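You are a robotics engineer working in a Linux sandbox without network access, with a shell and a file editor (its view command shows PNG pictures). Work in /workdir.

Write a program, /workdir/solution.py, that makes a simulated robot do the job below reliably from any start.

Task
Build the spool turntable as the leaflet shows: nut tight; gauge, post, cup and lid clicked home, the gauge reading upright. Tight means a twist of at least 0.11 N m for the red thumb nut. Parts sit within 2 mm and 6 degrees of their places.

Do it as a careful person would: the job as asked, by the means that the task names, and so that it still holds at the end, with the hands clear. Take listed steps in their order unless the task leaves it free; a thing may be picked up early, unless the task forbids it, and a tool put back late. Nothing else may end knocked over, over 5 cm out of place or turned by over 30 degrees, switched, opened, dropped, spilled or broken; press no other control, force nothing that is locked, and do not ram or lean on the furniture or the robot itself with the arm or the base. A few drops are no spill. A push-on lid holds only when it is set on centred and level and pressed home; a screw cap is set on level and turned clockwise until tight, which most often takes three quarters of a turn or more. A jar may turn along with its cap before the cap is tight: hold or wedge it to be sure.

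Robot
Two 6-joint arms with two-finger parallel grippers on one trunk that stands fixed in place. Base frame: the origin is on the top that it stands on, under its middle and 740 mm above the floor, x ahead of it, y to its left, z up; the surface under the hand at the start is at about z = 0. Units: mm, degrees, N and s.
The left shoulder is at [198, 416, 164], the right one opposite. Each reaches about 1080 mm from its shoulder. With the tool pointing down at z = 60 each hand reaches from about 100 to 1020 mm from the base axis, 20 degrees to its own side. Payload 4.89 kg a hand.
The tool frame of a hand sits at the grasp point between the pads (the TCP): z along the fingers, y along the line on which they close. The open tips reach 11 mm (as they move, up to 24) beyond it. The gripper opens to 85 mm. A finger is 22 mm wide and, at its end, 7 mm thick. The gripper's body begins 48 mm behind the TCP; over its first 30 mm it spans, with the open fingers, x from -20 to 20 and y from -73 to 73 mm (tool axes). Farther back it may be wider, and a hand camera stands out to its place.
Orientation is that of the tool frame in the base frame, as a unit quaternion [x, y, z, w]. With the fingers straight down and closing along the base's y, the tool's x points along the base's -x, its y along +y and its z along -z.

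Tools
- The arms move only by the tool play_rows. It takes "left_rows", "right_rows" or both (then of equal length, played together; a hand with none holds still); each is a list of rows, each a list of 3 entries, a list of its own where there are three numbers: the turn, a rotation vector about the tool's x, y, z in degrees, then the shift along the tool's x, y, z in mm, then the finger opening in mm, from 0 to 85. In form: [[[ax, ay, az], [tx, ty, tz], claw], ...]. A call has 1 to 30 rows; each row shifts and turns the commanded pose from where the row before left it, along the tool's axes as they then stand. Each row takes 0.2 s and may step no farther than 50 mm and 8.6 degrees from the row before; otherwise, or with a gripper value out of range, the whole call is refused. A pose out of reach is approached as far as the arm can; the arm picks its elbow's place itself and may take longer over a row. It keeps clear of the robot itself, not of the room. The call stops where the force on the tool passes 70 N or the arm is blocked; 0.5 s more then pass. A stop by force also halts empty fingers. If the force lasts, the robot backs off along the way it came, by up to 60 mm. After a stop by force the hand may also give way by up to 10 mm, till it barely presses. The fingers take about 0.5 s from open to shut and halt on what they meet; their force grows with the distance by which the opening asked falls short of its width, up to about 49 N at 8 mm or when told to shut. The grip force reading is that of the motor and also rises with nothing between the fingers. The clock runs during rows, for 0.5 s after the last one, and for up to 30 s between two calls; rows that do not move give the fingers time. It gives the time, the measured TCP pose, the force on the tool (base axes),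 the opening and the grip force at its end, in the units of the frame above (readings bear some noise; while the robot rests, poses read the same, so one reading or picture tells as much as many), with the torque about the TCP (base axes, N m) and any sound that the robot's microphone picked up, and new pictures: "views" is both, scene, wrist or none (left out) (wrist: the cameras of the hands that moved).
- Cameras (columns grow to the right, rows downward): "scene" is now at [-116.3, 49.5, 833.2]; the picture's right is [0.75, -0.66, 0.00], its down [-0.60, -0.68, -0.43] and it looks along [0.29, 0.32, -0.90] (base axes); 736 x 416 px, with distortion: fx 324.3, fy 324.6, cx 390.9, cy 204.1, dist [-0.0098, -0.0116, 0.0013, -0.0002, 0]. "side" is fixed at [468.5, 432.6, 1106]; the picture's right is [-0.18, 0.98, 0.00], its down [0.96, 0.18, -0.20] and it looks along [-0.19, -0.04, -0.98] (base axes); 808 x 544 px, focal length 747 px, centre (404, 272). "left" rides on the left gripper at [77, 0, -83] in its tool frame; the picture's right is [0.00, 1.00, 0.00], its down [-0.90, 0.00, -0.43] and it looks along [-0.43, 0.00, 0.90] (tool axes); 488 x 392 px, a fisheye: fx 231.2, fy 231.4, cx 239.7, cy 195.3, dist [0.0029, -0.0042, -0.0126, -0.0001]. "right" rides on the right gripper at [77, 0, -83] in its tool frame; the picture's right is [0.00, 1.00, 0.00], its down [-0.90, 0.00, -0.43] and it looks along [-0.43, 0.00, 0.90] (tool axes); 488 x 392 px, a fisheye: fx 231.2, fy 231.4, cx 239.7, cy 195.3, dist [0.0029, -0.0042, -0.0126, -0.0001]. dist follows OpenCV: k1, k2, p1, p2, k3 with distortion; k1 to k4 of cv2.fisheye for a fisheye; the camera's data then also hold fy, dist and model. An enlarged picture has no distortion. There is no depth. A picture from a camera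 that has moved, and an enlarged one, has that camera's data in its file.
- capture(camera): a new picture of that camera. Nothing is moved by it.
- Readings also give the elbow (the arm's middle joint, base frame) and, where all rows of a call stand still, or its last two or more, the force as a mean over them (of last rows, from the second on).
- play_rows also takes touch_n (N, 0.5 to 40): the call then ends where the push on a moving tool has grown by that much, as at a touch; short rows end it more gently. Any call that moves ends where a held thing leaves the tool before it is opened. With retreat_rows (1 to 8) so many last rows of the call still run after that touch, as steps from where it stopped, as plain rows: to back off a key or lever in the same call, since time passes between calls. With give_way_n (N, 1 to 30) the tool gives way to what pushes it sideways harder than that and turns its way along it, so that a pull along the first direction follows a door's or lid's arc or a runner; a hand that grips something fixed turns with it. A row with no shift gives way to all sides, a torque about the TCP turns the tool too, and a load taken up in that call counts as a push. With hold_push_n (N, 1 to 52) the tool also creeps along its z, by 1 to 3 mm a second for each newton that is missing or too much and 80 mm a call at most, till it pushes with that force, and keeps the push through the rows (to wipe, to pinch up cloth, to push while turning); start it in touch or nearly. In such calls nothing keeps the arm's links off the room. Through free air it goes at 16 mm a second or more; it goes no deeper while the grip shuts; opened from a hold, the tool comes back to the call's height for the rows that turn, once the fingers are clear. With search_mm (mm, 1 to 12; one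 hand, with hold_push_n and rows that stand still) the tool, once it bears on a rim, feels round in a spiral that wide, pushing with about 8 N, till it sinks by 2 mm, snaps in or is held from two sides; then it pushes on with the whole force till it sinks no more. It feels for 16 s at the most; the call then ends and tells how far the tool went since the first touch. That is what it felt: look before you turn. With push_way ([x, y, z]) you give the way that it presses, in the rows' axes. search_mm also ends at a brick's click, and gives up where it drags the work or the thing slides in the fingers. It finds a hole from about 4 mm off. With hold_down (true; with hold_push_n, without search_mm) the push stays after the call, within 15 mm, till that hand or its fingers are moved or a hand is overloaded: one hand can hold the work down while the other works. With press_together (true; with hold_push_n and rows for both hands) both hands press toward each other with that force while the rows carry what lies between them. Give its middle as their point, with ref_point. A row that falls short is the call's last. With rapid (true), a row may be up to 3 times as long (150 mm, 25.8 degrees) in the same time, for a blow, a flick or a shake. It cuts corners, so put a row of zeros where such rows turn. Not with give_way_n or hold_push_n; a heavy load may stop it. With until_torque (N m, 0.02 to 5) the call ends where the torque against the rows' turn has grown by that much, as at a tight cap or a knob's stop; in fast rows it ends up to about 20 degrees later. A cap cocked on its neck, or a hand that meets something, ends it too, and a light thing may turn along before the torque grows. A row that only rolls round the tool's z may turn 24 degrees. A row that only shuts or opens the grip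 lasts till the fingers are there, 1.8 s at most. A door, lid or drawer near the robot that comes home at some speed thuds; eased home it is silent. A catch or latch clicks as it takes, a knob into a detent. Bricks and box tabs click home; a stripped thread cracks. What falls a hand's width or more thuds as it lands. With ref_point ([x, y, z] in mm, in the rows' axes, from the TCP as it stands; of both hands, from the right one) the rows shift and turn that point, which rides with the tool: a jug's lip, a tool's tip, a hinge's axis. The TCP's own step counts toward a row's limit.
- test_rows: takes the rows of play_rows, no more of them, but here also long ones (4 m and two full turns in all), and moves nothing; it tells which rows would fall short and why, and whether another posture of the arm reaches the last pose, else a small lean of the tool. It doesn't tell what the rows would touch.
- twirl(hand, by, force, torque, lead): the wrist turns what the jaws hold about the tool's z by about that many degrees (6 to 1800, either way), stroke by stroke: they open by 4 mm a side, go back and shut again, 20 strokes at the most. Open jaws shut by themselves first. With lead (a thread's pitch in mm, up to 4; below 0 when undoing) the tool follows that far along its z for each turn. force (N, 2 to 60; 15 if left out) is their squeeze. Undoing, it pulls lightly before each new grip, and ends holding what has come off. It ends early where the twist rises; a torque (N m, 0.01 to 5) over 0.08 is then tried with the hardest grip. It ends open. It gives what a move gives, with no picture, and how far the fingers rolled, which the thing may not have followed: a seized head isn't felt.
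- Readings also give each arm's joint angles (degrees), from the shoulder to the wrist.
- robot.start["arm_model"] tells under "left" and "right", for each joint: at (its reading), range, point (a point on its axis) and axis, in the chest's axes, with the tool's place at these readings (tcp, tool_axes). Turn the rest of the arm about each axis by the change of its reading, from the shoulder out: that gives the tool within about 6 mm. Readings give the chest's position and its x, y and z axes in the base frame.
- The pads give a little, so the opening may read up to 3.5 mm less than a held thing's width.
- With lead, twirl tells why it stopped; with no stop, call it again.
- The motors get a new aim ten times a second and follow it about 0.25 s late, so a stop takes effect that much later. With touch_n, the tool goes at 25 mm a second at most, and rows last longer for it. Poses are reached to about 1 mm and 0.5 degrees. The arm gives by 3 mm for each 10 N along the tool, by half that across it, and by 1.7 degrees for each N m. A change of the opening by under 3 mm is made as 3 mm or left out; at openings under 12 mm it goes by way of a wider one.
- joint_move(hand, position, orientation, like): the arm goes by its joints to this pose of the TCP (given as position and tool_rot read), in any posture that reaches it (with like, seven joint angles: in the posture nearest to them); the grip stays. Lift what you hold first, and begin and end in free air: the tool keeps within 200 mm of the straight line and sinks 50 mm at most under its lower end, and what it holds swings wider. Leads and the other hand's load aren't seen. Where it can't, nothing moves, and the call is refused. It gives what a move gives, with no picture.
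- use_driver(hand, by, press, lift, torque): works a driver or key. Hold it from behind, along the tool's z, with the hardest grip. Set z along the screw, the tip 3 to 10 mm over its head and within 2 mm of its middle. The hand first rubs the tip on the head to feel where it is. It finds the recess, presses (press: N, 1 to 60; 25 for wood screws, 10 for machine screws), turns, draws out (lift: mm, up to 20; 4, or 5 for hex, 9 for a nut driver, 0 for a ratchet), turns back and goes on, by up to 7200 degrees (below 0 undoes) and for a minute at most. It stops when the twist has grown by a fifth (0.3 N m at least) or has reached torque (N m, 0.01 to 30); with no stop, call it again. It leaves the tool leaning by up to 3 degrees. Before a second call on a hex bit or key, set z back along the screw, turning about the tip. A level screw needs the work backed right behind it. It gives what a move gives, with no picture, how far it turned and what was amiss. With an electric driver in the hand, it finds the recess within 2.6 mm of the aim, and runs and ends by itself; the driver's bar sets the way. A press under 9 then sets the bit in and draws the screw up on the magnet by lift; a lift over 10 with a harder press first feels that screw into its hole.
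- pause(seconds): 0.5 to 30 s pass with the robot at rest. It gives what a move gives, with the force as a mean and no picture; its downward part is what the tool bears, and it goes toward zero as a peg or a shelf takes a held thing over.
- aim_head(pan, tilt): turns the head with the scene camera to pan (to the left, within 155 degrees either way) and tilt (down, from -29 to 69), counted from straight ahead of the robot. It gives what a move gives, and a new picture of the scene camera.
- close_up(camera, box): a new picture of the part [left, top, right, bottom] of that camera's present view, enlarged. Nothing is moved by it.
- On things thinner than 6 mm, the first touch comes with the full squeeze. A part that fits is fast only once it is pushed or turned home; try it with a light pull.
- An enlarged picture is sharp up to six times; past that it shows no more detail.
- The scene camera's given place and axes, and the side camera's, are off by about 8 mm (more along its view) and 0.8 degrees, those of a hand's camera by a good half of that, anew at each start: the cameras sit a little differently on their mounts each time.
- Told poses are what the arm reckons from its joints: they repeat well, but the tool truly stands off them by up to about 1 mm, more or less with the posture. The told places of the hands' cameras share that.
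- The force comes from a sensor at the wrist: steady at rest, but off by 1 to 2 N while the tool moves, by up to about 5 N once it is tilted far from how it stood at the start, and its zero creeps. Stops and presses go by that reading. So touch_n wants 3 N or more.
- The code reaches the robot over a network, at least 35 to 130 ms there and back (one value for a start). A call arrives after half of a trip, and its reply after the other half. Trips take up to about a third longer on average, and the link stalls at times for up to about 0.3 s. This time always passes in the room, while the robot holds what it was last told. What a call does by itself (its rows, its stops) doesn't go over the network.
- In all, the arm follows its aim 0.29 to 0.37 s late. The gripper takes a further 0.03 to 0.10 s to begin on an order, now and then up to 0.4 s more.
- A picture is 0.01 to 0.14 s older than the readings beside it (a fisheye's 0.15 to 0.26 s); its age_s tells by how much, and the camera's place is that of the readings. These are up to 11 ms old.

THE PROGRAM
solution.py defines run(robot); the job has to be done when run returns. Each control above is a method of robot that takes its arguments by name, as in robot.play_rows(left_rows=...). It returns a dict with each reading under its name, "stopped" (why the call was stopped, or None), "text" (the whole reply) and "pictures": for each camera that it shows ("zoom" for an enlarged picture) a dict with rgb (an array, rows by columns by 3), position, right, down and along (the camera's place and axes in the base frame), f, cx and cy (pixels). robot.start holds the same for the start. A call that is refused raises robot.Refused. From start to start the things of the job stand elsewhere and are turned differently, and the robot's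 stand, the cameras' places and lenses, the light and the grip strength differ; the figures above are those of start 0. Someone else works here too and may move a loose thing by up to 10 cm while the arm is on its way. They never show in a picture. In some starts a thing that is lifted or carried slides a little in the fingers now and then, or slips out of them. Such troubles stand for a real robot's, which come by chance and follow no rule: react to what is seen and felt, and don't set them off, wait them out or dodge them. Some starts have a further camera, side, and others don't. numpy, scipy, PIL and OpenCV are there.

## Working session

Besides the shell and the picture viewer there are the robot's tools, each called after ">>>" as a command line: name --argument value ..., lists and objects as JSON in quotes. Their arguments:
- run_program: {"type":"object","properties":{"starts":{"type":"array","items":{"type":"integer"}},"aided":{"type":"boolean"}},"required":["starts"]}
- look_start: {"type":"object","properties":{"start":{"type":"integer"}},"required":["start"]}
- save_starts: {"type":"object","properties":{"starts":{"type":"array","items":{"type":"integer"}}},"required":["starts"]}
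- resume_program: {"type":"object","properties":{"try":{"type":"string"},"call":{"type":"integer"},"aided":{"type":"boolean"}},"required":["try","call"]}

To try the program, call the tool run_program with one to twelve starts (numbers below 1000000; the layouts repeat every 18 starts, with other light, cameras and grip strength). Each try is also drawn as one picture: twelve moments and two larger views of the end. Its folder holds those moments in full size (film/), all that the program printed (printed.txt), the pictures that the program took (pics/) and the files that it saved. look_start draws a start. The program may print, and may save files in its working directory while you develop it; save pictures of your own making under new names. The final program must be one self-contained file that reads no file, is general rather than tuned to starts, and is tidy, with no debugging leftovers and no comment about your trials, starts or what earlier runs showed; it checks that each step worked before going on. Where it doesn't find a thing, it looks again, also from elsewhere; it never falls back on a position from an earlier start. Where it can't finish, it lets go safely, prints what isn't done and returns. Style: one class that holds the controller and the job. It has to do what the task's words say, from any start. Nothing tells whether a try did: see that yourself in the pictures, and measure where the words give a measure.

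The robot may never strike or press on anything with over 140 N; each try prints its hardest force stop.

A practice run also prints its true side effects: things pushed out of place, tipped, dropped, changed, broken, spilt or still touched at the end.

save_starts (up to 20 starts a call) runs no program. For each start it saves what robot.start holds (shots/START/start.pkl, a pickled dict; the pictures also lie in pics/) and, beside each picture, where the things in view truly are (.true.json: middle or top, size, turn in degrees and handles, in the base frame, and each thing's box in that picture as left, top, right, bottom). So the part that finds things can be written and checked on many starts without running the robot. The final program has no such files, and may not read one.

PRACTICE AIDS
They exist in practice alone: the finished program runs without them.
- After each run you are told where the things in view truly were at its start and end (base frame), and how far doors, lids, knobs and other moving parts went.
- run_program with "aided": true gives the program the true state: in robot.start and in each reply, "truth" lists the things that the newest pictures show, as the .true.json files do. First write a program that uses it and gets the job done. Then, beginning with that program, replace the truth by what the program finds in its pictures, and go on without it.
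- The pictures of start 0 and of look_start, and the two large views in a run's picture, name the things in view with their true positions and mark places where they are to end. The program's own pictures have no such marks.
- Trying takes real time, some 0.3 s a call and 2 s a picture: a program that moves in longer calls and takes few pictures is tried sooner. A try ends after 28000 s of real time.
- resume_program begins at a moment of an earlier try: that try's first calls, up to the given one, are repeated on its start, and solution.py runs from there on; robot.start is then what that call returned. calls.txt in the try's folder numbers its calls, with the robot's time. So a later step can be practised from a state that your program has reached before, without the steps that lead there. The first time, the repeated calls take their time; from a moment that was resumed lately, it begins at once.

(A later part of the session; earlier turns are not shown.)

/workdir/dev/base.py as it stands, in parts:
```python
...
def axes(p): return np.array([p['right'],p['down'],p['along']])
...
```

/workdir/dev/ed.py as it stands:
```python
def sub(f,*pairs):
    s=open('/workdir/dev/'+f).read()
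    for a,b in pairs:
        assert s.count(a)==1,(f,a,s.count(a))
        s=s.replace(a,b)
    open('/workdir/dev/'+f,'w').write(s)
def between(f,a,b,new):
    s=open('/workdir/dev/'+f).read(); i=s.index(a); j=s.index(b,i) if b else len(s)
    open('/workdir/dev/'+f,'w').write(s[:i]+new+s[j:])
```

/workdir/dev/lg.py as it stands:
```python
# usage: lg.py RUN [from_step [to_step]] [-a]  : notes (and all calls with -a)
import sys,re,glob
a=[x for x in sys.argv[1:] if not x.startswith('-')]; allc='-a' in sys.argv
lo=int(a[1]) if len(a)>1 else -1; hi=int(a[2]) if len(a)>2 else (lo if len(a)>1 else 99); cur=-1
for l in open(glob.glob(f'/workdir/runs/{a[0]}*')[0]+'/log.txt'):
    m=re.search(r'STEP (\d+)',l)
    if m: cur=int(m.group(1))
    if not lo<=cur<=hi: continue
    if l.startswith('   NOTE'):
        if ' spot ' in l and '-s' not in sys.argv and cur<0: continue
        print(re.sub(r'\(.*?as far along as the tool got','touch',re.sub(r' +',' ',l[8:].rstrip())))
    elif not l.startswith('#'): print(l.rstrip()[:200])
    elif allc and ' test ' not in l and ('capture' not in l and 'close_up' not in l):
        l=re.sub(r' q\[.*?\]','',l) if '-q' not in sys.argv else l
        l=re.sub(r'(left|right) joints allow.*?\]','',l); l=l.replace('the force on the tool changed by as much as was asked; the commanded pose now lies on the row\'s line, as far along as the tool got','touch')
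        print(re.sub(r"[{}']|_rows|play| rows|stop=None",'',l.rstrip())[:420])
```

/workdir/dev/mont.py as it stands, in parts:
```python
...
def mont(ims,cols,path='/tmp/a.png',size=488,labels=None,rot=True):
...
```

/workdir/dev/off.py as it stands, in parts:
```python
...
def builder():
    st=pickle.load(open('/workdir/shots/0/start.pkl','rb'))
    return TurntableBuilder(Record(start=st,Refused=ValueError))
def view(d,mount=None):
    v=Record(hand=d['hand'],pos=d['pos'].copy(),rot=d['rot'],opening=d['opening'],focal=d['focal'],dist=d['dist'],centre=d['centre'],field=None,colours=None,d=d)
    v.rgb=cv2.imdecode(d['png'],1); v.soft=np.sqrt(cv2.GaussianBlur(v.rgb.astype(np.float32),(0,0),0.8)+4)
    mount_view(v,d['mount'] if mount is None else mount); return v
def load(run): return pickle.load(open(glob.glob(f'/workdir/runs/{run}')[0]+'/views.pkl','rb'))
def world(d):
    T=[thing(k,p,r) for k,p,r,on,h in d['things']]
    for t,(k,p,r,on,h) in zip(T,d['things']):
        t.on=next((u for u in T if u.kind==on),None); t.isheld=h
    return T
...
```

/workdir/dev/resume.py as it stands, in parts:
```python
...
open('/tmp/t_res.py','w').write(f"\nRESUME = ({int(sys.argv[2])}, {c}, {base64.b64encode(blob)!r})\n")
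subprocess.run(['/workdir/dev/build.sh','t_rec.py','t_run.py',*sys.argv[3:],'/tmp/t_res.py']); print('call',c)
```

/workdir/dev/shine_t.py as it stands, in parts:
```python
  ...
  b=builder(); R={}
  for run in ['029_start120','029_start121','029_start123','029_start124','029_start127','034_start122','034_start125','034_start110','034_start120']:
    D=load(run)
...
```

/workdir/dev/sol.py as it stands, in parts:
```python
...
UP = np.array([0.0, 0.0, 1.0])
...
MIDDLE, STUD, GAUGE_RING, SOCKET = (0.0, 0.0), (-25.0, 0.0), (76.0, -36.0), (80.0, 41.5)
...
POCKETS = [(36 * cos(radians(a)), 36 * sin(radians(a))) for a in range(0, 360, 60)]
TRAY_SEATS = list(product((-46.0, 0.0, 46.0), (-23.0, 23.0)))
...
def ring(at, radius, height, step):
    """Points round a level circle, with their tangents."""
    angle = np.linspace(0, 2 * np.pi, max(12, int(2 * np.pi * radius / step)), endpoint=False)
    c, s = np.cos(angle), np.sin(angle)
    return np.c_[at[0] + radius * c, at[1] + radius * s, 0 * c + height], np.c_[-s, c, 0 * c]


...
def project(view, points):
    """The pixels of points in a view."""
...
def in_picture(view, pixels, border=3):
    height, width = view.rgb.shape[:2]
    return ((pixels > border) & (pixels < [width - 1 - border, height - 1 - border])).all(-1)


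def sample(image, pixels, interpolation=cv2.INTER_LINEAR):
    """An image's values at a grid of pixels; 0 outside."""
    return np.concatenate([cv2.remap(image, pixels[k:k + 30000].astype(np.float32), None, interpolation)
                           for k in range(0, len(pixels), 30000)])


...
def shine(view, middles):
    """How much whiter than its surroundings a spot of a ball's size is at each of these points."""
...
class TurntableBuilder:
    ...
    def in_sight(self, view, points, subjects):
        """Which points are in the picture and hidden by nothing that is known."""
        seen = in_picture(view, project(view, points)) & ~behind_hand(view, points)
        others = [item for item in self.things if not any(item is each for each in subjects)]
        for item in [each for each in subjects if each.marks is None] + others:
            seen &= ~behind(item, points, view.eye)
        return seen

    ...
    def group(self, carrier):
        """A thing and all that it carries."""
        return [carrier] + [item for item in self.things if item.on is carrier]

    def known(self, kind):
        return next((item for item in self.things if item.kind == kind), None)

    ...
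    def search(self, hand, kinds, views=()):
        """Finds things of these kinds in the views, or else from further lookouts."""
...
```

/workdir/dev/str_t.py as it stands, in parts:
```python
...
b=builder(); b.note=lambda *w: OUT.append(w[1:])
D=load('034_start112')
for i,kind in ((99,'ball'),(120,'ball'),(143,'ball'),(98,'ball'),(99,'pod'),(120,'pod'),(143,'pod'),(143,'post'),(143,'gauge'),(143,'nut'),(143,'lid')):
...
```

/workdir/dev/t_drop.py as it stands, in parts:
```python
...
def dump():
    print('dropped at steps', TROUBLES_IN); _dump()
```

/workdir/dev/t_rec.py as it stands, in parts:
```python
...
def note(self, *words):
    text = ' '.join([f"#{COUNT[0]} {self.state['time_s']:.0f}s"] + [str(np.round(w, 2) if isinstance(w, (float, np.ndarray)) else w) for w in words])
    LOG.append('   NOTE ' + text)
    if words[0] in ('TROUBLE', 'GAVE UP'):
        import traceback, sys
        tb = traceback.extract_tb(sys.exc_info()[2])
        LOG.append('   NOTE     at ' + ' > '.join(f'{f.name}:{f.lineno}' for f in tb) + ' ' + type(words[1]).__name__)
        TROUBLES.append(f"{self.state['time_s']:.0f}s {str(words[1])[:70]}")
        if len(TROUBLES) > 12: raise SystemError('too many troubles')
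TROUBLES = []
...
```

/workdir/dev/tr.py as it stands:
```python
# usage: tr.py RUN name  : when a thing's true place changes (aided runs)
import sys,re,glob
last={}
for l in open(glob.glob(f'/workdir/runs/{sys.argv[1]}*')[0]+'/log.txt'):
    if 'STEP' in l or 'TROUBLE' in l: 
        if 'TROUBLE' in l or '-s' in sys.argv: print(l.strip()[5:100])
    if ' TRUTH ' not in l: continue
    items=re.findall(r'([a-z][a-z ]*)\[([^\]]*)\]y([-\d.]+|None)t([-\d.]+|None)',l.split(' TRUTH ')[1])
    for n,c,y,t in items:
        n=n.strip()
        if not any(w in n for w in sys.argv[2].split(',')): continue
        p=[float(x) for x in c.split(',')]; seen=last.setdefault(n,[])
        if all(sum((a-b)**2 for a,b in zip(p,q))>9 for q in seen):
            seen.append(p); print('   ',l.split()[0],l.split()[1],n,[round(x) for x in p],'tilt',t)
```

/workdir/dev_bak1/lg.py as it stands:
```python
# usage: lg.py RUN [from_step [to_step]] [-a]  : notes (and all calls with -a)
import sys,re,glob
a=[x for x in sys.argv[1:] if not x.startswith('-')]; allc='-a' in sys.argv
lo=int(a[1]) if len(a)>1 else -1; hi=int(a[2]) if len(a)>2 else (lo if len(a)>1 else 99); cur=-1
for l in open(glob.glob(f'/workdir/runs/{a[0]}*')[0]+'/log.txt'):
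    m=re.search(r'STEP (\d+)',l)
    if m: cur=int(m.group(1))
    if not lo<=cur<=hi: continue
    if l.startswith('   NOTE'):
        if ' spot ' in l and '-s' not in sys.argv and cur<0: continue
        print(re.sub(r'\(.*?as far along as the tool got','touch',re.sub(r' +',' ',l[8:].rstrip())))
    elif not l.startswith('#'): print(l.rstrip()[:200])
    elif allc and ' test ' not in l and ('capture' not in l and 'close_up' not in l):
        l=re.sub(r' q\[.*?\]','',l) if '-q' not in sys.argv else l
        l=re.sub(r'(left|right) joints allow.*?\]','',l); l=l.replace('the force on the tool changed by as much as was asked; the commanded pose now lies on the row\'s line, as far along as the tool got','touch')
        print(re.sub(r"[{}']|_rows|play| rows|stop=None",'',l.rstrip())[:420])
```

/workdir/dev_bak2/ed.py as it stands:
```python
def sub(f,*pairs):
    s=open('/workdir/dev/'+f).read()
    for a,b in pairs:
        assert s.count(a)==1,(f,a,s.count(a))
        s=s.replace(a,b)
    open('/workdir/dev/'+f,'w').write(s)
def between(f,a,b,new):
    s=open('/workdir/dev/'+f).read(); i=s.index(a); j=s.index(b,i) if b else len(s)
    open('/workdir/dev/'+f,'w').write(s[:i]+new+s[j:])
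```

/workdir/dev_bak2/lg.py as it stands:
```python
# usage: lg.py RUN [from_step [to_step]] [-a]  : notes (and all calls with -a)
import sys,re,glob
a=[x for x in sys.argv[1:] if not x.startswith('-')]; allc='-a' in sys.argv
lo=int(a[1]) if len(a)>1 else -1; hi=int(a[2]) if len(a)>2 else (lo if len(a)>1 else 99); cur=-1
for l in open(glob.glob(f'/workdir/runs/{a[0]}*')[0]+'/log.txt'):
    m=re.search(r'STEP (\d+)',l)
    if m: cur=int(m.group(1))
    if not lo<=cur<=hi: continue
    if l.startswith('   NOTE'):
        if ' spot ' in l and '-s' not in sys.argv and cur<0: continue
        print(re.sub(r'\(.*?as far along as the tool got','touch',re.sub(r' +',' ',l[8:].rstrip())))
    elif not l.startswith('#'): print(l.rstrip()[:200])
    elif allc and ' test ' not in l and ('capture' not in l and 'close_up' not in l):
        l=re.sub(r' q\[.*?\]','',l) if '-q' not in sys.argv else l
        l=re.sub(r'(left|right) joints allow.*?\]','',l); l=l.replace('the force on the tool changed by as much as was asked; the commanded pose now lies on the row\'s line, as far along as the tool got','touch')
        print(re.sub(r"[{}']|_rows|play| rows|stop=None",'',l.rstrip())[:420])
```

View /workdir/runs/035_start0/film.png

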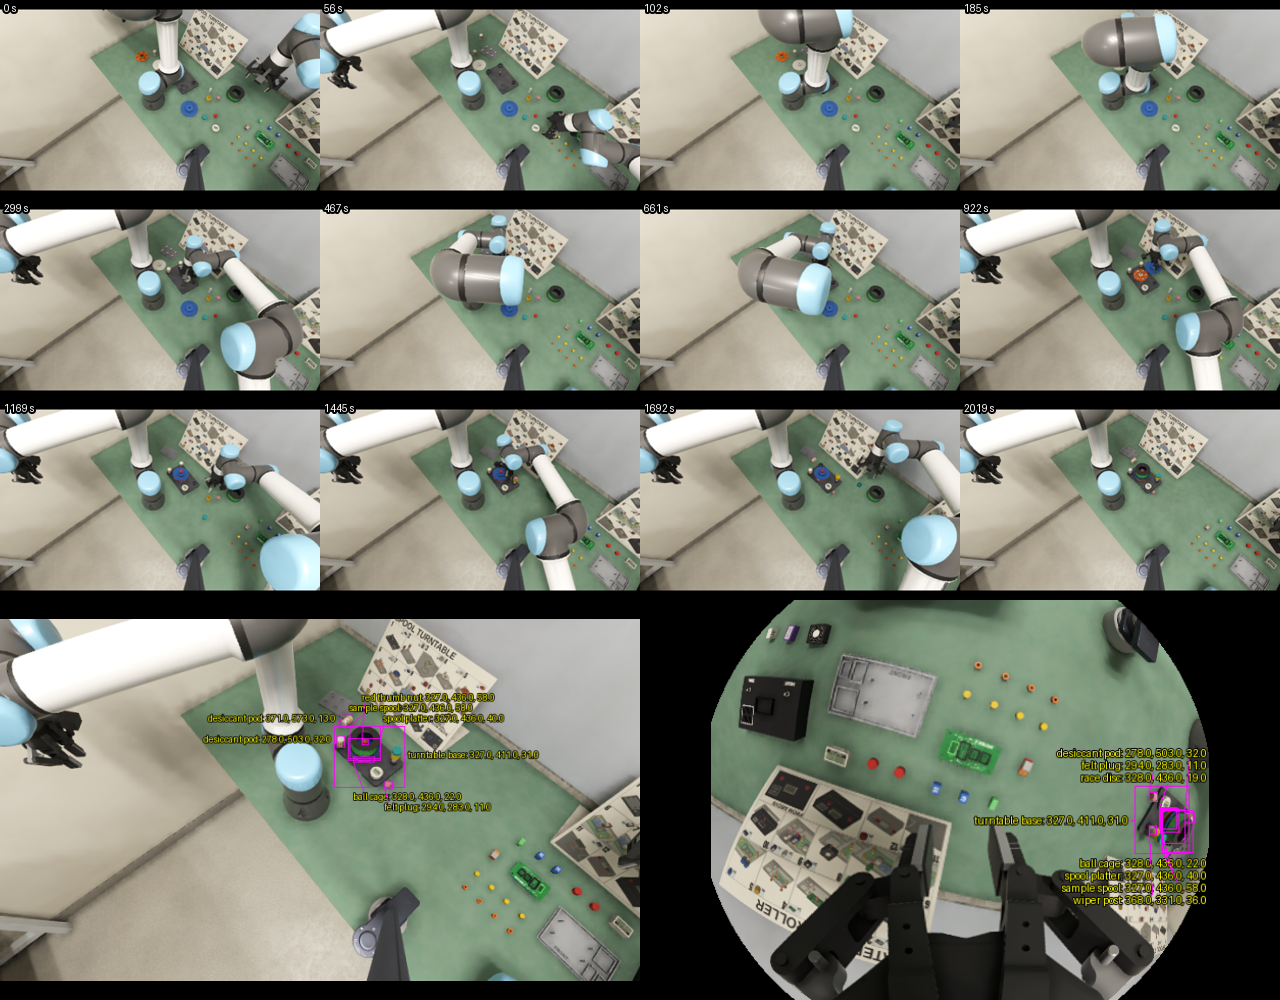

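```bash
cd /workdir/dev; python3 - <<'E'
from ed import *
sub('t_rec.py',('''        TROUBLES.append(f"{self.state['time_s']:.0f}s {str(words[1])[:70]}")
        if len(TROUBLES) > 12: raise SystemError('too many troubles')''','''        if 'INJECTED' not in str(words[1]): TROUBLES.append(f"{self.state['time_s']:.0f}s {str(words[1])[:70]}")
        if len(TROUBLES) > 14: raise SystemError('too many troubles')
    if self.state['time_s'] - getattr(self, 'began', 1e9) > 1300: self.began = 1e9; raise SystemError('step too long')'''))
s=open('lg.py').read().replace("        l=re.sub(r'(left|right) joints","        l=l.split(' TRUTH')[0]\n        l=re.sub(r'(left|right) joints"); open('lg.py','w').write(s)
E
python3 lg.py 035_start0 16 -a | awk '{t=$2+0; if (t>=1391 && t<=1600) print}' | cut -c1-175 | grep -v "stranger\|claw 85" | head -60
```

```text
#678 1391s TROUBLE the lid slipped INJECTED 0.93
#679 1392.2  right: 3, claw 45.4 -> [360.6, 368.1, 119.1] F[-0.9, 0.3, -1.8] T[-0.03, -0.12, 0.02] w45.6 g0.2 
#680 1393.8  right: 4, claw 45.4 -> [360.7, 368.2, 125.0] F[-1.0, 0.0, -1.7] T[0.01, -0.13, 0.03] w45.6 g0.1 
#683 1398s base 0.67 [-0.6 -0.47 -0.05] [313.21 412.28 0. ] -98.32
#686 1405s outlook right -40
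#692 1415s made out lid 0.63 [355.67 384.81 25.69] [-0. 0. -1.] [(0.63, 180), (0.47, 10), (0.47, 0), (0.46, 0), (0.45, 10)]
#692 1415s take up right -60.0 15.0 52.84
#694 1436.8  right: 30, claw 42.0 -> [358.2, 378.9, 103.9] F[-0.8, -0.4, -1.9] T[0.08, -0.16, 0.06] w42.7 g0.0 
#695 1440.7  right: 15, claw 42.0 -> [356.7, 383.4, 74.8] F[-0.5, 0.2, -1.7] T[-0.04, -0.12, 0.07] w42.5 g0.0 
#696 1442.2  right: 4, claw 42.0 -> [356.7, 383.5, 68.5] F[-1.1, 0.5, -1.3] T[-0.09, -0.16, 0.08] w42.5 g0.0 
#697 1445.0  right: 10, claw 42.0, touch_n: 6 -> [356.7, 383.5, 39.9] F[-0.3, 0.0, -2.0] T[-0.03, -0.07, 0.08] w42.5 g0.0 
#698 1446.6  right: 3, claw 0.0 -> [356.7, 383.6, 40.1] F[-1.0, -0.3, -1.6] T[0.01, -0.15, 0.11] w30.0 g49.0 
#699 1447.8  right: 2, claw 0.0 -> [356.7, 383.6, 40.1] F[-0.8, 0.0, -1.6] T[-0.02, -0.13, 0.09] w30.0 g48.9 
#699 1448s grip lid 30.0 48.9 [-0.8 0. -1.6] [ 0.4 -0.1 1.06]
#700 1449.7  right: 5, claw 0.0 -> [356.5, 383.4, 52.1] F[-2.6, 1.5, -9.1] T[-0.09, -0.19, 0.07] w30.0 g48.3 
#701 1451.2  right: 4, claw 0.0 -> [356.7, 383.6, 54.1] F[-2.0, 1.5, -8.6] T[-0.08, -0.24, 0.07] w30.0 g48.3 
#703 1464.9  right: 30, claw 0.0 -> [379.7, 128.6, 59.6] F[-1.1, 0.9, -2.1] T[-0.16, -0.1, 0.11] w30.0 g49.0 
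#704 1471.7  right: 30, claw 0.0 -> [405.4, 160.6, 82.1] F[-0.2, -2.1, -1.5] T[0.26, -0.18, 0.23] w30.0 g48.5 
#705 1474.1  right: 8, claw 0.0 -> [407.4, 191.6, 49.7] F[0.2, -2.3, -0.3] T[0.24, -0.03, 0.25] w30.0 g48.5 
#706 1475.7  right: 4, claw 0.0 -> [407.7, 193.2, 46.6] F[-0.1, -2.0, -0.1] T[0.2, 0.0, 0.18] w30.0 g48.4 
#707 1479.4  right: 19, claw 0.0, touch_n: 4 -> [407.8, 193.4, 44.7] F[0.1, -2.0, -1.0] T[0.26, -0.08, 0.2] w30.0 g48.7 stop=stopped in row 12 (right hand): the arm was blocke
#707 1479s put down [407.84 192.62 21.5 ] -60.0 [-0.04 0.78 23.1 ]
#708 1481.0  right: 3, claw 37.0 -> [407.8, 193.3, 44.7] F[0.4, -1.9, -1.0] T[0.25, -0.06, 0.2] w37.2 g0.1   | hardest press of base, trunk or arm so far: 74 N | stops so far:
#709 1483.8  right: 10, claw 37.0 -> [407.7, 193.1, 125.3] F[-0.3, -1.7, -0.8] T[0.25, -0.1, 0.14] w37.2 g0.0   | hardest press of base, trunk or arm so far: 74 N | stops so f
#713 1492s base 0.63 [ 9.17 -11.14 0.8 ] [327.57 410.64 0. ] -90.69
#717 1500s outlook right -40
#723 1510s made out lid 0.82 [438.93 211.34 13.63] [ 0.01 -0.01 -1. ] [(0.82, 180), (0.65, 0), (0.32, 130), (0.28, 160), (0.22, 30)]
#723 1510s take up right -150.0 -60.0 39.47
#725 1531.7  right: 29, claw 42.0 -> [425.9, 203.9, 58.0] F[-0.3, -2.3, -0.6] T[0.27, -0.07, 0.21] w42.0 g0.0   | hardest press of base, trunk or arm so far: 74 N | stops so f
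#726 1533.3  right: 4, claw 42.0 -> [425.7, 203.9, 52.0] F[-0.6, -2.4, -0.5] T[0.25, -0.08, 0.19] w42.0 g0.0   | hardest press of base, trunk or arm so far: 74 N | stops so fa
#727 1535.0  right: 4, claw 42.0 -> [427.7, 204.7, 53.1] F[-0.8, -2.3, -0.2] T[0.21, -0.08, 0.16] w42.0 g0.1   | hardest press of base, trunk or arm so far: 74 N | stops so fa
#728 1538.2  right: 10, claw 42.0, touch_n: 6 -> [427.9, 205.6, 44.8] F[-0.5, -2.5, -1.4] T[0.33, -0.2, 0.21] w42.0 g0.0 stop=stopped in row 9 (right hand): the arm was blocke
#728 1538s TROUBLE the fingers met something on their way to the lid
#729 1539.8  right: 3, claw 49.0 -> [427.9, 205.6, 44.8] F[-0.3, -2.5, -1.2] T[0.32, -0.16, 0.23] w48.7 g0.0   | hardest press of base, trunk or arm so far: 98 N | stops so fa
#730 1542.6  right: 10, claw 49.0 -> [427.5, 205.3, 125.4] F[0.1, -2.1, -1.0] T[0.27, -0.08, 0.21] w48.7 g0.0   | hardest press of base, trunk or arm so far: 98 N | stops so f
#734 1551s base 0.6 [ 0.07 -0.27 0.01] [327.76 410.84 0. ] -90.64
#738 1559s outlook right -40
#744 1569s made out lid 0.83 [438.87 211.13 13.81] [ 0. -0.01 -1. ] [(0.83, 180), (0.66, 0), (0.65, 0), (0.64, 0), (0.3, 160)]
#744 1569s take up right -150.0 -60.0 41.47
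#746 1590.5  right: 30, claw 42.0 -> [427.3, 204.3, 59.5] F[0.0, -2.0, -0.4] T[0.23, -0.04, 0.19] w42.5 g0.0   | hardest press of base, trunk or arm so far: 98 N | stops so fa
#747 1591.5  right: 1, claw 42.0 -> [427.3, 204.3, 59.6] F[0.0, -2.4, -0.5] T[0.24, -0.04, 0.23] w42.5 g0.1   | hardest press of base, trunk or arm so far: 98 N | stops so far
#748 1593.0  right: 4, claw 42.0 -> [427.2, 204.4, 53.4] F[0.0, -2.3, -0.5] T[0.24, -0.06, 0.21] w42.5 g0.0   | hardest press of base, trunk or arm so far: 98 N | stops so far
#749 1595.5  right: 10, claw 42.0, touch_n: 6 -> [427.7, 205.3, 34.4] F[-0.4, -2.3, -1.0] T[0.26, -0.13, 0.17] w42.5 g0.0 stop=stopped in row 9 (right hand): the arm was block
#749 1596s TROUBLE the fingers met something on their way to the lid
#750 1597.1  right: 3, claw 49.5 -> [427.7, 205.3, 34.9] F[-0.1, -2.5, -0.6] T[0.26, -0.07, 0.23] w49.7 g0.0   | the right forearm leant on something, up to 21 N | hardest pre
```

```bash
cd /workdir/dev; python3 lg.py 035_start7 16 -a | awk '{t=$2+0; if (t>=1330 && t<=1410 || t>=1740) print}' | cut -c1-165 | grep -v "stranger" | head -50; python3 tr.py 035_start7 felt,lid | tail; python3 tr.py 035_start1 ball | tail -n +8 | head
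```

```text
#655 1330.4  right: 30, claw 37.7 -> [346.2, 380.2, 119.2] F[-0.3, -0.3, 0.4] T[0.05, -0.05, 0.0] w38.1 g0.1 
#655 1330s TROUBLE the lid slipped INJECTED 0.93
#656 1332.0  right: 3, claw 45.1 -> [346.3, 380.2, 119.3] F[-0.6, -0.2, 0.2] T[0.03, -0.1, 0.0] w44.7 g0.0 
#657 1333.6  right: 4, claw 45.1 -> [346.2, 380.0, 126.4] F[-0.4, 0.2, 0.1] T[-0.02, -0.05, -0.01] w44.7 g0.0 
#658 1335.2  right: 4, claw 45.1 -> [346.4, 379.8, 125.3] F[-0.4, 0.2, 0.2] T[-0.02, -0.07, -0.01] w44.7 g0.1 
#660 1340.7  right: 22, claw 85.0 -> [274.1, 425.2, 149.2] F[-0.2, 0.1, 0.5] T[0.01, -0.02, -0.01] w84.9 g0.0 
#661 1341s base 0.64 [ 0.32 -1.99 0.03] [283.61 423.57 0. ] -91.79
#663 1346.9  right: 24, claw 85.0 -> [346.4, 380.0, 149.7] F[-0.5, -0.1, 0.7] T[0.02, -0.08, 0.0] w84.9 g0.1 
#664 1347s outlook right -40
#666 1350.6  right: 9, claw 85.0 -> [346.3, 379.9, 118.4] F[-0.3, 0.2, 0.9] T[-0.02, -0.05, 0.0] w84.9 g0.0 
#669 1356.4  right: 23, claw 85.0 -> [346.1, 380.0, 118.6] F[-0.1, 0.2, 0.7] T[-0.03, -0.01, 0.0] w84.9 g0.1 
#670 1356s made out lid 0.2 [352.82 357.9 46.9 ] [ 0.68 -0.22 -0.7 ] [(0.2, 130), (0.0, 170), (-0.0, 150), (0.0, 110), (0.0, 60)]
#672 1373.3  right: 19, claw 85.0 -> [381.1, 355.7, 81.8] F[-0.2, 0.1, 0.8] T[0.0, -0.03, 0.0] w84.9 g0.1 
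#675 1378.3  right: 19, claw 85.0 -> [381.3, 355.8, 142.0] F[-0.2, 0.2, 0.0] T[-0.01, -0.03, -0.01] w84.9 g0.0 
#676 1378s made out lid 0.72 [378.94 358.06 13.5 ] [-0.01 -0. -1. ] [(0.72, 180), (0.7, 180), (0.57, 0), (0.56, 10), (0.56, 0)]
#676 1378s take up right -150.0 -55.0 43.82
#678 1399.2  right: 22, claw 42.0 -> [368.3, 352.0, 69.0] F[-1.7, -1.0, 18.4] T[-0.11, 0.71, -0.03] w42.3 g1.0 
#679 1400.8  right: 4, claw 42.0 -> [368.3, 351.6, 67.8] F[-0.8, -2.7, 36.0] T[-0.14, 1.48, 0.04] w42.3 g0.0 
#680 1402.5  right: 4, claw 42.0 -> [368.3, 351.7, 67.3] F[-1.3, -4.0, 50.6] T[-0.14, 2.09, 0.09] w42.3 g0.8 
#680 1402s TROUBLE the right hand fell short
#681 1404.0  right: 3, claw 49.3 -> [369.5, 351.9, 66.6] F[2.8, -2.5, 48.5] T[-0.01, 2.12, 0.06] w50.1 g1.1 
#682 1406.5  right: 8, claw 49.3 -> [365.9, 353.7, 99.0] F[-2.0, -0.5, -0.5] T[0.0, -0.18, -0.05] w49.5 g0.0 
#683 1408.4  right: 6, claw 49.3 -> [367.9, 351.9, 124.5] F[-1.7, 0.0, -0.5] T[-0.04, -0.13, -0.08] w49.5 g0.0 
#818 1748.0  right: 23, claw 42.0 -> [367.9, 351.5, 71.7] F[-0.6, 1.7, 30.5] T[-0.05, 1.22, -0.15] w42.9 g1.6 
#819 1749.6  right: 4, claw 42.0 -> [368.2, 351.2, 70.4] F[3.6, 2.3, 59.3] T[0.03, 2.51, -0.16] w43.5 g3.1 
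#820 1750.6  right: 4, claw 42.0 -> [367.8, 350.7, 72.2] F[-2.0, -0.3, 7.7] T[-0.01, 0.25, -0.01] w43.2 g0.5 stop=stopped in row 3 (right hand): the force on the too
#820 1751s TROUBLE the right hand was stopped: stopped in row 3 (right hand): the force on the tool passed its limit at 86 N (the readings are from after the stop); 
#821 1753.1  right: 3, claw 50.2 -> [367.4, 350.5, 74.9] F[-1.7, -0.1, 0.4] T[-0.01, -0.1, -0.07] w50.4 g0.3   | stops so far: 1, the hardest at 86 N
#822 1755.5  right: 8, claw 50.2 -> [366.7, 350.9, 122.3] F[-1.7, -0.3, -0.6] T[-0.01, -0.13, -0.07] w50.4 g0.1   | stops so far: 1, the hardest at 86 N
#823 1757.1  right: 4, claw 50.2 -> [367.4, 351.0, 124.9] F[-1.7, -0.4, -0.4] T[-0.02, -0.11, -0.06] w50.4 g0.1   | stops so far: 1, the hardest at 86 N
#825 1762.2  right: 21, claw 85.0 -> [274.8, 428.3, 149.3] F[0.2, 0.0, 0.1] T[0.03, 0.03, -0.01] w85.2 g0.1   | stops so far: 1, the hardest at 86 N
#826 1762s base 0.64 [0.3 0.05 0.03] [283.52 423.61 0. ] -91.84
#828 1769.8  right: 30, claw 85.0 -> [404.1, 363.7, 148.2] F[0.2, 0.2, 0.2] T[0.0, 0.02, -0.02] w85.2 g0.0   | stops so far: 1, the hardest at 86 N
#829 1770.8  right: 1, claw 85.0 -> [404.1, 363.7, 148.2] F[-0.2, 0.1, 0.1] T[0.01, -0.03, -0.01] w85.2 g0.1   | stops so far: 1, the hardest at 86 N
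#830 1771s outlook right -40
#832 1775.1  right: 13, claw 85.0 -> [379.3, 358.4, 82.3] F[0.2, -0.1, 0.4] T[0.03, 0.04, -0.01] w85.2 g0.2   | stops so far: 1, the hardest at 86 N
#835 1780.0  right: 19, claw 85.0 -> [379.3, 358.1, 142.0] F[0.1, 0.1, -0.1] T[-0.01, 0.03, -0.02] w85.2 g0.1   | stops so far: 1, the hardest at 86 N
#836 1780s made out lid 0.73 [378.76 358.01 14.15] [-0.01 -0. -1. ] [(0.73, 180), (0.58, 0), (0.57, 0), (0.56, 0), (0.31, 20)]
#836 1780s take up right -150.0 -55.0 43.84
#838 1797.5  right: 21, claw 42.0 -> [367.7, 352.1, 69.3] F[-1.4, -2.4, 17.1] T[-0.04, 0.7, 0.07] w42.3 g0.2   | stops so far: 1, the hardest at 86 N
#839 1799.1  right: 4, claw 42.0 -> [368.0, 352.0, 67.9] F[-2.2, -2.7, 33.2] T[-0.12, 1.38, 0.07] w42.3 g0.9   | stops so far: 1, the hardest at 86 N
#840 1800.7  right: 4, claw 42.0 -> [367.9, 352.1, 67.4] F[-1.4, -2.9, 46.8] T[-0.12, 1.96, 0.08] w42.3 g2.3   | stops so far: 1, the hardest at 86 N
#840 1801s TROUBLE the right hand fell short
#700 1454s TROUBLE the right hand fell short
#720 1505s TROUBLE the right hand fell short
#740 1556s TROUBLE the right hand fell short
#760 1606s TROUBLE the right hand fell short
#780 1654s TROUBLE the right hand fell short
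#800 1703s TROUBLE the right hand fell short
#820 1751s TROUBLE the right hand was stopped: stopped in row 3 (right hand): the force on the 
#840 1801s TROUBLE the right hand fell short
note('TROUBLE', trouble)
n(TROUBLES) > 12: raise SystemError('too many troubles')
    #239 423.5 ball cage [341, 479, 79] tilt 0
    #245 428.7 ball cage [264, 460, 79] tilt 0
    #247 432.4 ball cage [263, 461, 37] tilt 0
    #249 435.1 ball cage [264, 460, 33] tilt 0
    #253 442.7 ball cage [263, 460, 22] tilt 0
    #267 465.5 steel ball [194, 871, 8] tilt 99
#267 466s TROUBLE the ball slipped INJECTED 0.73
    #268 466.9 steel ball [96, 472, -721] tilt 30
    #269 468.6 steel ball [24, -1078, -732] tilt 81
    #271 472.4 steel ball [-80, -1574, -732] tilt 157
```

```bash
cd /workdir/dev; python3 lg.py 035_start3 5 10 | awk '{t=$2+0; if (t>=455 && t<=520 || t>=700 && t<=800 || t>860 && t<930) print}' | cut -c1-150 | grep -v "stranger\|^ at\|plan" | head -50; python3 tr.py 035_start3 "steel" | tail -n +7 | head -32
```

```text
#258 461s TROUBLE the ball slipped INJECTED 0.73
#263 469s base 0.66 [ 0.17 -0.34 0.05] [298.11 422.07 0. ] -91.03
#266 473s outlook left -40
#272 482s made out ball 0.13 [356.8 438.66 11.73] [np.False_, np.False_]
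#278 492s made out ball 0.62 [329.29 466.03 12.66] [np.False_, np.False_]
#284 502s made out ball 0.62 [328.85 430.23 12.92] [np.False_, np.False_]
#290 513s made out ball 0.61 [298.52 484.25 12.79] [np.False_, np.False_]
#399 702s base 0.66 [ 1.06 -0.7 0.19] [297.76 421.94 0. ] -91.24
#400 702s support 0.78 [-0.64 0.07 -0.12] [298.26 448.3 15. ] -90.91
#405 710s lowered None 3.23 [-0.1 0.5 0.5]
#408 714s base 0.64 [0.16 0.1 0.03] [297.63 422.08 0. ] -91.22
#409 714s placed True 0.68
#409 714s STEP 10 ball
#413 722s sight ball 0.56 False [-0.22 -0.16 0. ] -0.0
#413 722s TROUBLE the ball is not where it was
#419 734s base 0.62 [-0.34 0.04 -0.09] [297.99 422.12 0. ] -91.01
#424 745s spot tray 0.46 [414.77 650.94 0. ]
#427 750s outlook left -40
#433 760s made out ball 0.63 [433.25 698.78 3.85] [np.False_, np.True_]
#436 764s sight ball 0.64 False [-0.01 -0.02 0. ] -0.0
#436 764s TROUBLE the ball is not where it was
#442 777s base 0.64 [-0.01 -0.14 -0. ] [298. 421.99 0. ] -91.03
#446 785s outlook left -40
#452 794s made out ball 0.63 [433.38 698.95 3.74] [np.False_, np.True_]
#455 799s sight ball 0.66 False [-0.44 -0.56 0. ] -0.0
#455 799s TROUBLE the ball is not where it was
#490 862s made out ball 0.62 [433.17 698.69 3.6 ] [np.False_, np.True_]
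#493 867s sight ball 0.66 False [-0.05 -0.4 0. ] -0.0
#493 867s TROUBLE the ball is not where it was
#500 881s base 0.63 [ 0.06 -0.19 0.02] [297.77 421.77 0. ] -91.04
#504 889s outlook left -40
#511 900s made out ball 0.63 [433.27 698.74 3.85] [np.False_, np.True_]
#514 904s sight ball 0.63 True [-0.13 0.15 0. ] -0.0
#518 910s grip ball 15.9 49.0 [-0.2 0.2 1.6] [0.36 0.04 0.26]
#522 920s base 0.61 [-0.19 0.19 -0.07] [297.85 422.04 0. ] -91.08
#523 920s support 0.8 [0.08 0.04 0.03] [298.18 448.39 15. ] -90.89
#528 928s lowered None 4.63 [-1.9 0. 0.6]
    #258 460.7 steel ball [386, 445, 8] tilt 6
#258 461s TROUBLE the ball slipped INJECTED 0.73
    #311 557.6 steel ball [302, 426, 71] tilt 15
    #316 562.0 steel ball [299, 412, 42] tilt 15
    #317 563.7 steel ball [299, 412, 35] tilt 15
    #318 565.6 steel ball [299, 412, 26] tilt 15
    #319 567.1 steel ball [297, 413, 23] tilt 16
    #331 591.5 steel ball [329, 430, 54] tilt 1
    #336 595.5 steel ball [330, 431, 39] tilt 1
    #337 597.2 steel ball [330, 431, 34] tilt 1
    #339 600.6 steel ball [328, 431, 24] tilt 1
    #340 602.1 steel ball [331, 430, 23] tilt 19
    #353 627.6 steel ball [362, 485, 72] tilt 20
    #358 632.7 steel ball [330, 466, 41] tilt 20
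    #359 634.4 steel ball [330, 466, 36] tilt 20
    #361 637.8 steel ball [330, 466, 26] tilt 20
    #375 663.7 steel ball [299, 520, 41] tilt 20
    #380 668.5 steel ball [300, 485, 44] tilt 20
    #381 670.2 steel ball [299, 485, 37] tilt 20
    #383 673.6 steel ball [299, 484, 28] tilt 20
    #384 675.1 steel ball [299, 484, 23] tilt 21
    #397 700.2 steel ball [282, 464, 71] tilt 10
    #402 704.9 steel ball [267, 467, 42] tilt 10
    #403 706.6 steel ball [267, 467, 36] tilt 10
    #405 710.0 steel ball [268, 467, 26] tilt 10
#413 722s TROUBLE the ball is not where it was
#436 764s TROUBLE the ball is not where it was
#455 799s TROUBLE the ball is not where it was
#474 833s TROUBLE the ball is not where it was
#493 867s TROUBLE the ball is not where it was
    #520 918.4 steel ball [280, 438, 81] tilt 20
    #521 919.9 steel ball [281, 438, 73] tilt 20
```

```bash
cd /workdir/dev; cat > gl_t.py <<'E'
from off import *
def feats(v,p):
    middle=p+8*UP
    spread = np.array(list(product(np.linspace(-3.2, 3.2, 25), repeat=2))) @ v.axes[:, :2].T
    light = sample(v.soft, project(v, middle + spread)[None]).max(2) ** 2
    return np.percentile(light, 99) / np.percentile(light, 1), shine(v, middle[None])[0]
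if __name__=='__main__':
  D=load('035_start3'); ims=[];labs=[]
  for i,d in enumerate(D):
    if d['dist'] is None and (720<d['t']<805 or 900<d['t']<905):
        v=view(d); p=np.array([433.2,698.8,5]); print(i,d['t'],np.round(feats(v,p),2))
        g=np.stack(np.meshgrid(*[np.linspace(-16,16,160)]*2),-1)@v.axes[:,:2].T+p+8*UP
        ims.append(sample(v.rgb,project(v,g),cv2.INTER_CUBIC)); labs.append(i)
  mont(ims,8,size=160,labels=labs,rot=False)
E
python3 gl_t.py; python3 lg.py 035_start9 5 | grep -v "stranger \|^ at\|plan" | cut -c1-120 | sed -n '6,16p;44,60p'; python3 tr.py 035_start9 steel | sed -n 7,12p
```

```text
111 722.1 [5.1  1.17]
115 754.6 [2.54 1.4 ]
116 760.1 [3.14 1.29]
117 764.4 [5.09 1.14]
120 788.7 [2.56 1.37]
121 794.2 [3.26 1.3 ]
122 798.6 [4.98 1.16]
137 903.8 [4.89 1.17]
#295 545s outlook left -40
#301 556s made out ball 0.75 [271.67 403.76 12.7 ] [np.False_, np.False_]
#307 568s made out ball 0.75 [271.75 403.98 13.46] [np.False_, np.False_]
#314 583s made out ball 0.7 [303.75 419.3 16.06] [np.False_, np.False_]
#320 593s made out ball 0.65 [306.97 455.25 14.69] [np.False_, np.False_]
#335 602s made out ball 0.71 [277.51 475.32 13.06] [np.False_, np.False_]
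#341 611s made out ball 0.69 [244.85 460.25 15.63] [np.False_, np.False_]
#347 621s made out ball 0.84 [242. 424.23 19.55] [np.False_, np.False_]
#350 625s outlook left 50
#353 632s outlook left (380, 450, 0)
#357 641s outlook left (390, 720, 0)
#541 1016s outlook right (480, 60, 30)
#541 1016s TROUBLE the ball is not to be seen
#553 1046s base 0.64 [-0.08 0.23 -0.02] [271.53 414.75 0. ] -94.05
#556 1050s outlook left -40
#562 1058s made out ball 0.7 [271.78 404.15 15.33] [np.False_, np.False_]
#568 1067s made out ball 0.67 [271.73 403.96 15.09] [np.False_, np.False_]
#575 1077s made out ball 0.71 [306.86 454.93 16.35] [np.False_, np.False_]
#581 1086s made out ball 0.42 [277.84 475.84 11.45] [np.False_, np.False_]
#587 1096s made out ball 0.72 [303.77 419.13 16.67] [np.False_, np.False_]
#593 1105s made out ball 0.66 [244.92 460.16 14.84] [np.False_, np.False_]
#599 1115s made out ball 0.73 [242.13 423.6 19.32] [np.False_, np.False_]
#602 1119s outlook left 50
#605 1126s outlook left (380, 450, 0)
#609 1135s outlook left (390, 720, 0)
#616 1149s made out ball 0.66 [404.41 447.85 -0.09] [np.True_, np.False_]
#619 1155s sight ball 0.73 True [-0.11 -0.04 0. ] -0.0
#623 1162s grip ball 15.8 45.9 [-0.8 0. 0.6] [ 0.71 -0.31 0.88]
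#112 210s TROUBLE the pod is not where it was
    #287 534.7 steel ball [404, 448, 8] tilt 164
#287 535s TROUBLE the ball slipped INJECTED 0.73
#541 1016s TROUBLE the ball is not to be seen
    #625 1168.3 steel ball [291, 372, 44] tilt 144
    #629 1171.5 steel ball [272, 404, 43] tilt 144
```

View /tmp/a.png

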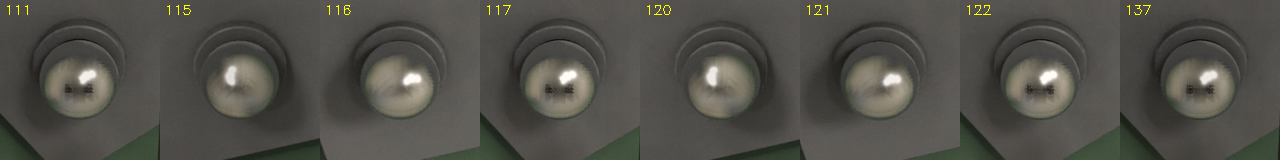

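```bash
cd /workdir/dev; cat > gl_t.py <<'E'
from off import *
def patch(view, middles, radii):
    rays = middles - view.eye
    first = np.cross(rays, view.axes[:, 1]); frames = np.stack([first, np.cross(rays, first)], 1); frames /= np.linalg.norm(frames, axis=2, keepdims=True)
    pts=np.vstack([ring(MIDDLE, r, 0, 1.0 if r<6 else 4)[0][:, :2] for r in radii])
    return sample(view.soft.min(2) ** 2, project(view, middles[:, None] + pts @ frames))
def feats(v,P):
    i=patch(v,P,(1,2,3,4)); o=patch(v,P,(10.5,))
    lo,md,hi,top=np.percentile(i,(3,50,85,98),axis=1); out=np.percentile(o,80,axis=1)+1
    return np.c_[md/out,hi/out,top/out,top/lo]
if __name__=='__main__':
  b=builder(); R={}
  MAT={'035_start9':((404.3,447.9,0),535,1156),'035_start3':((386,445,0),461,520)}
  for run in ['029_start120','029_start121','029_start123','029_start127','034_start122','034_start125','034_start110','034_start120','035_start0','035_start3','035_start4','035_start7','035_start9','034_start112']:
    D=load(run)
    for i,d in enumerate(D[:215]):
        if d['hand']!='left' or d['t']<150 or run[-3:]=='112' and d['t']>1000: continue
        b.things=world(d); B=[t for t in b.things if t.kind=='ball' and not t.isheld and t.on]
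        if not b.known('tray'): continue
        C=[(t.pos,'ball '+t.on.kind) for t in B if not (t.on.kind=='base' and t.pos[2]>16)]
        if run in MAT and MAT[run][1]<d['t']<MAT[run][2]: C.append((np.array(MAT[run][0],float),'ball mat'))
        cage,tray=b.known('cage'),b.known('tray')
        E=[(tray.pos+tray.rot@(*s,5),'empty tray') for s in TRAY_SEATS]+([(cage.pos+cage.rot@(*s,0),'empty base') for s in POCKETS] if cage and cage.on and not b.known('platter').on else [])
        C+=[e for e in E if all(np.linalg.norm(e[0]-t.pos)>22 for t in b.things if t.kind=='ball') and not any(t.isheld for t in b.things)]
        if not C: continue
        v=view(d); P=np.array([p+8*UP for p,_ in C]); z=d['dist'] is None
        ok=b.in_sight(v,P+3*UP,B)&in_picture(v,project(v,P),60 if z else 25)&(np.linalg.norm(P-v.eye,axis=1)<(380 if not z else 260))
        for (p,k),o in zip(C,ok):
            if o and (z or np.linalg.norm(project(v,p)-v.centre)<180):
                g=np.array(list(product(np.arange(-2,2.1,2) if not z else [0.],repeat=2)))
                f=feats(v,p+8*UP+np.c_[g,0*g[:,0]]); f=f[f[:,1].argmax()]
                R.setdefault((k,'z' if z else 'w'),[]).append((f,run,i))
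  pickle.dump(R,open('/tmp/R.pkl','wb'))
  for k,l in sorted(R.items()):
    s=np.array([x[0] for x in l]); q=[0,3,50] if 'ball' in k[0] else [50,97,100]
    print(k,len(l),*[np.percentile(s[:,j],q) for j in range(4)])
E
python3 gl_t.py
```

```text
('ball base', 'w') 257 [2.11 2.9  4.87] [2.37 3.62 6.25] [2.41 4.12 7.07] [1.62 1.77 3.14]
('ball base', 'z') 145 [1.73 2.17 4.23] [1.95 2.73 5.25] [3.11 3.37 6.55] [1.5  1.71 3.17]
('ball mat', 'w') 4 [1.8  1.8  1.88] [1.96 1.97 2.1 ] [2.08 2.09 2.26] [1.9  1.96 2.84]
('ball mat', 'z') 6 [1.3  1.32 1.67] [1.51 1.54 2.08] [2.32 2.36 2.87] [2.2  2.27 2.76]
('ball tray', 'w') 354 [0.82 0.88 1.37] [0.99 1.04 1.61] [1.09 1.16 1.71] [1.25 1.49 1.89]
('ball tray', 'z') 80 [0.91 1.11 1.29] [1.16 1.56 1.84] [2.19 2.38 2.86] [2.47 3.17 3.97]
('empty base', 'w') 268 [1.97 2.95 3.77] [2.1  3.18 4.18] [2.16 3.23 4.55] [1.22 2.48 9.18]
('empty base', 'z') 116 [2.91 3.85 3.97] [3.11 4.32 4.97] [3.19 5.17 7.5 ] [ 1.3   5.75 23.78]
('empty tray', 'w') 76 [0.82 1.54 1.61] [0.95 1.97 2.02] [0.98 2.16 2.17] [1.53 2.61 2.74]
('empty tray', 'z') 10 [1.42 1.55 1.56] [1.83 2.1  2.11] [2.89 3.14 3.15] [3.01 3.24 3.26]
```

```bash
cd /workdir/dev; cat > gl_t2.py <<'E'
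from gl_t import *
import re
R={}
for run in ['029_start120','029_start121','029_start123','029_start124','029_start127','034_start122','034_start125','034_start110','034_start120','035_start0','035_start1','035_start3','035_start4','035_start7','035_start9','034_start112']:
    D=load(run); T=np.array([d['t'] for d in D]); Z=np.array([d['dist'] is None for d in D])
    for l in open(glob.glob(f'/workdir/runs/{run}')[0]+'/log.txt'):
        m=re.search(r'NOTE #\d+ (\d+)s (made out ball|sight ball|placed (True|False) )(.*)',l)
        if not m: continue
        t=int(m.group(1)); idx=np.where(Z&(np.abs(T-t)<0.51))[0]
        if not len(idx): continue
        i=idx[-1]
        if m.group(2)=='made out ball':
            nums=[float(x) for x in re.findall(r'-?\d+\.?\d*(?:e-?\d+)?',m.group(4).split('[np')[0])]; sc,p=nums[0],np.array(nums[1:4])
            if sc<0.2 or (run[-3:]=='112' and t>3000): continue
            f=np.array([feats(view(D[k]),(p+8*UP)[None])[0] for k in (i-1,i)]); s=np.minimum(f[:,2],f[:,3])
            key='made '+('yes' if 'True' in l and run[-3:]!='112' else 'no')
            R.setdefault(key,[]).append((s.max(),s.min(),run[-6:],t,sc))
        else:
            p=D[i]['at']; 
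            if m.group(2)=='sight ball':
                B=[x[1] for x in D[min(i+1,len(D)-1)]['things'] if x[0]=='ball']; 
                sh=[float(x) for x in re.findall(r'-?\d+\.?\d*(?:e-?\d+)?',l.split('[')[1].split(']')[0])]; p=p+np.array(sh)
            f=feats(view(D[i]),p[None])[0]; s=min(f[2],f[3])
            R.setdefault(m.group(2)+(' True' if 'True' in l else ' False'),[]).append((s,s,run[-6:],t,0))
for k,l in R.items():
    l.sort(); print(k,len(l),np.percentile([x[0] for x in l],[0,5,50,95,100])); f=lambda L:[(round(float(a),2),round(float(b),2),r,t) for a,b,r,t,sc in L]; print('    ',f(l[:4]) if 'no' not in k else f(l[-8:]))
E
python3 gl_t2.py
```

```text
sight ball True 86 [2.16 2.5  2.86 3.21 5.06]
     [(2.16, 2.16, 'start3', 543), (2.2, 2.2, 'art124', 873), (2.43, 2.43, 'start4', 624), (2.48, 2.48, 'art127', 557)]
placed True  True 79 [2.35 2.68 3.62 5.06 8.54]
     [(2.35, 2.35, 'art127', 485), (2.48, 2.48, 'start4', 584), (2.56, 2.56, 'start7', 687), (2.62, 2.62, 'start0', 561)]
sight ball False 10 [0.44 0.69 2.19 2.95 2.98]
     [(0.44, 0.44, 'art112', 1082), (1.0, 1.0, 'art124', 799), (1.1, 1.1, 'art112', 5982), (1.53, 1.53, 'art112', 6450)]
made no 236 [0.5  0.99 1.34 1.88 2.64]
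     [(1.92, 1.34, 'start9', 863), (1.93, 1.22, 'start1', 1278), (1.97, 1.53, 'start1', 1741), (1.98, 1.55, 'start1', 4493), (2.0, 1.14, 'start1', 4504), (2.35, 1.44, 'start1', 3150), (2.4, 1.26, 'start4', 503), (2.64, 2.2, 'start9', 668)]
made yes 11 [2.64 2.7  2.81 5.9  7.86]
     [(2.64, 2.53, 'start9', 1149), (2.77, 2.74, 'start3', 900), (2.78, 2.77, 'start3', 794), (2.79, 2.77, 'start3', 862)]
```

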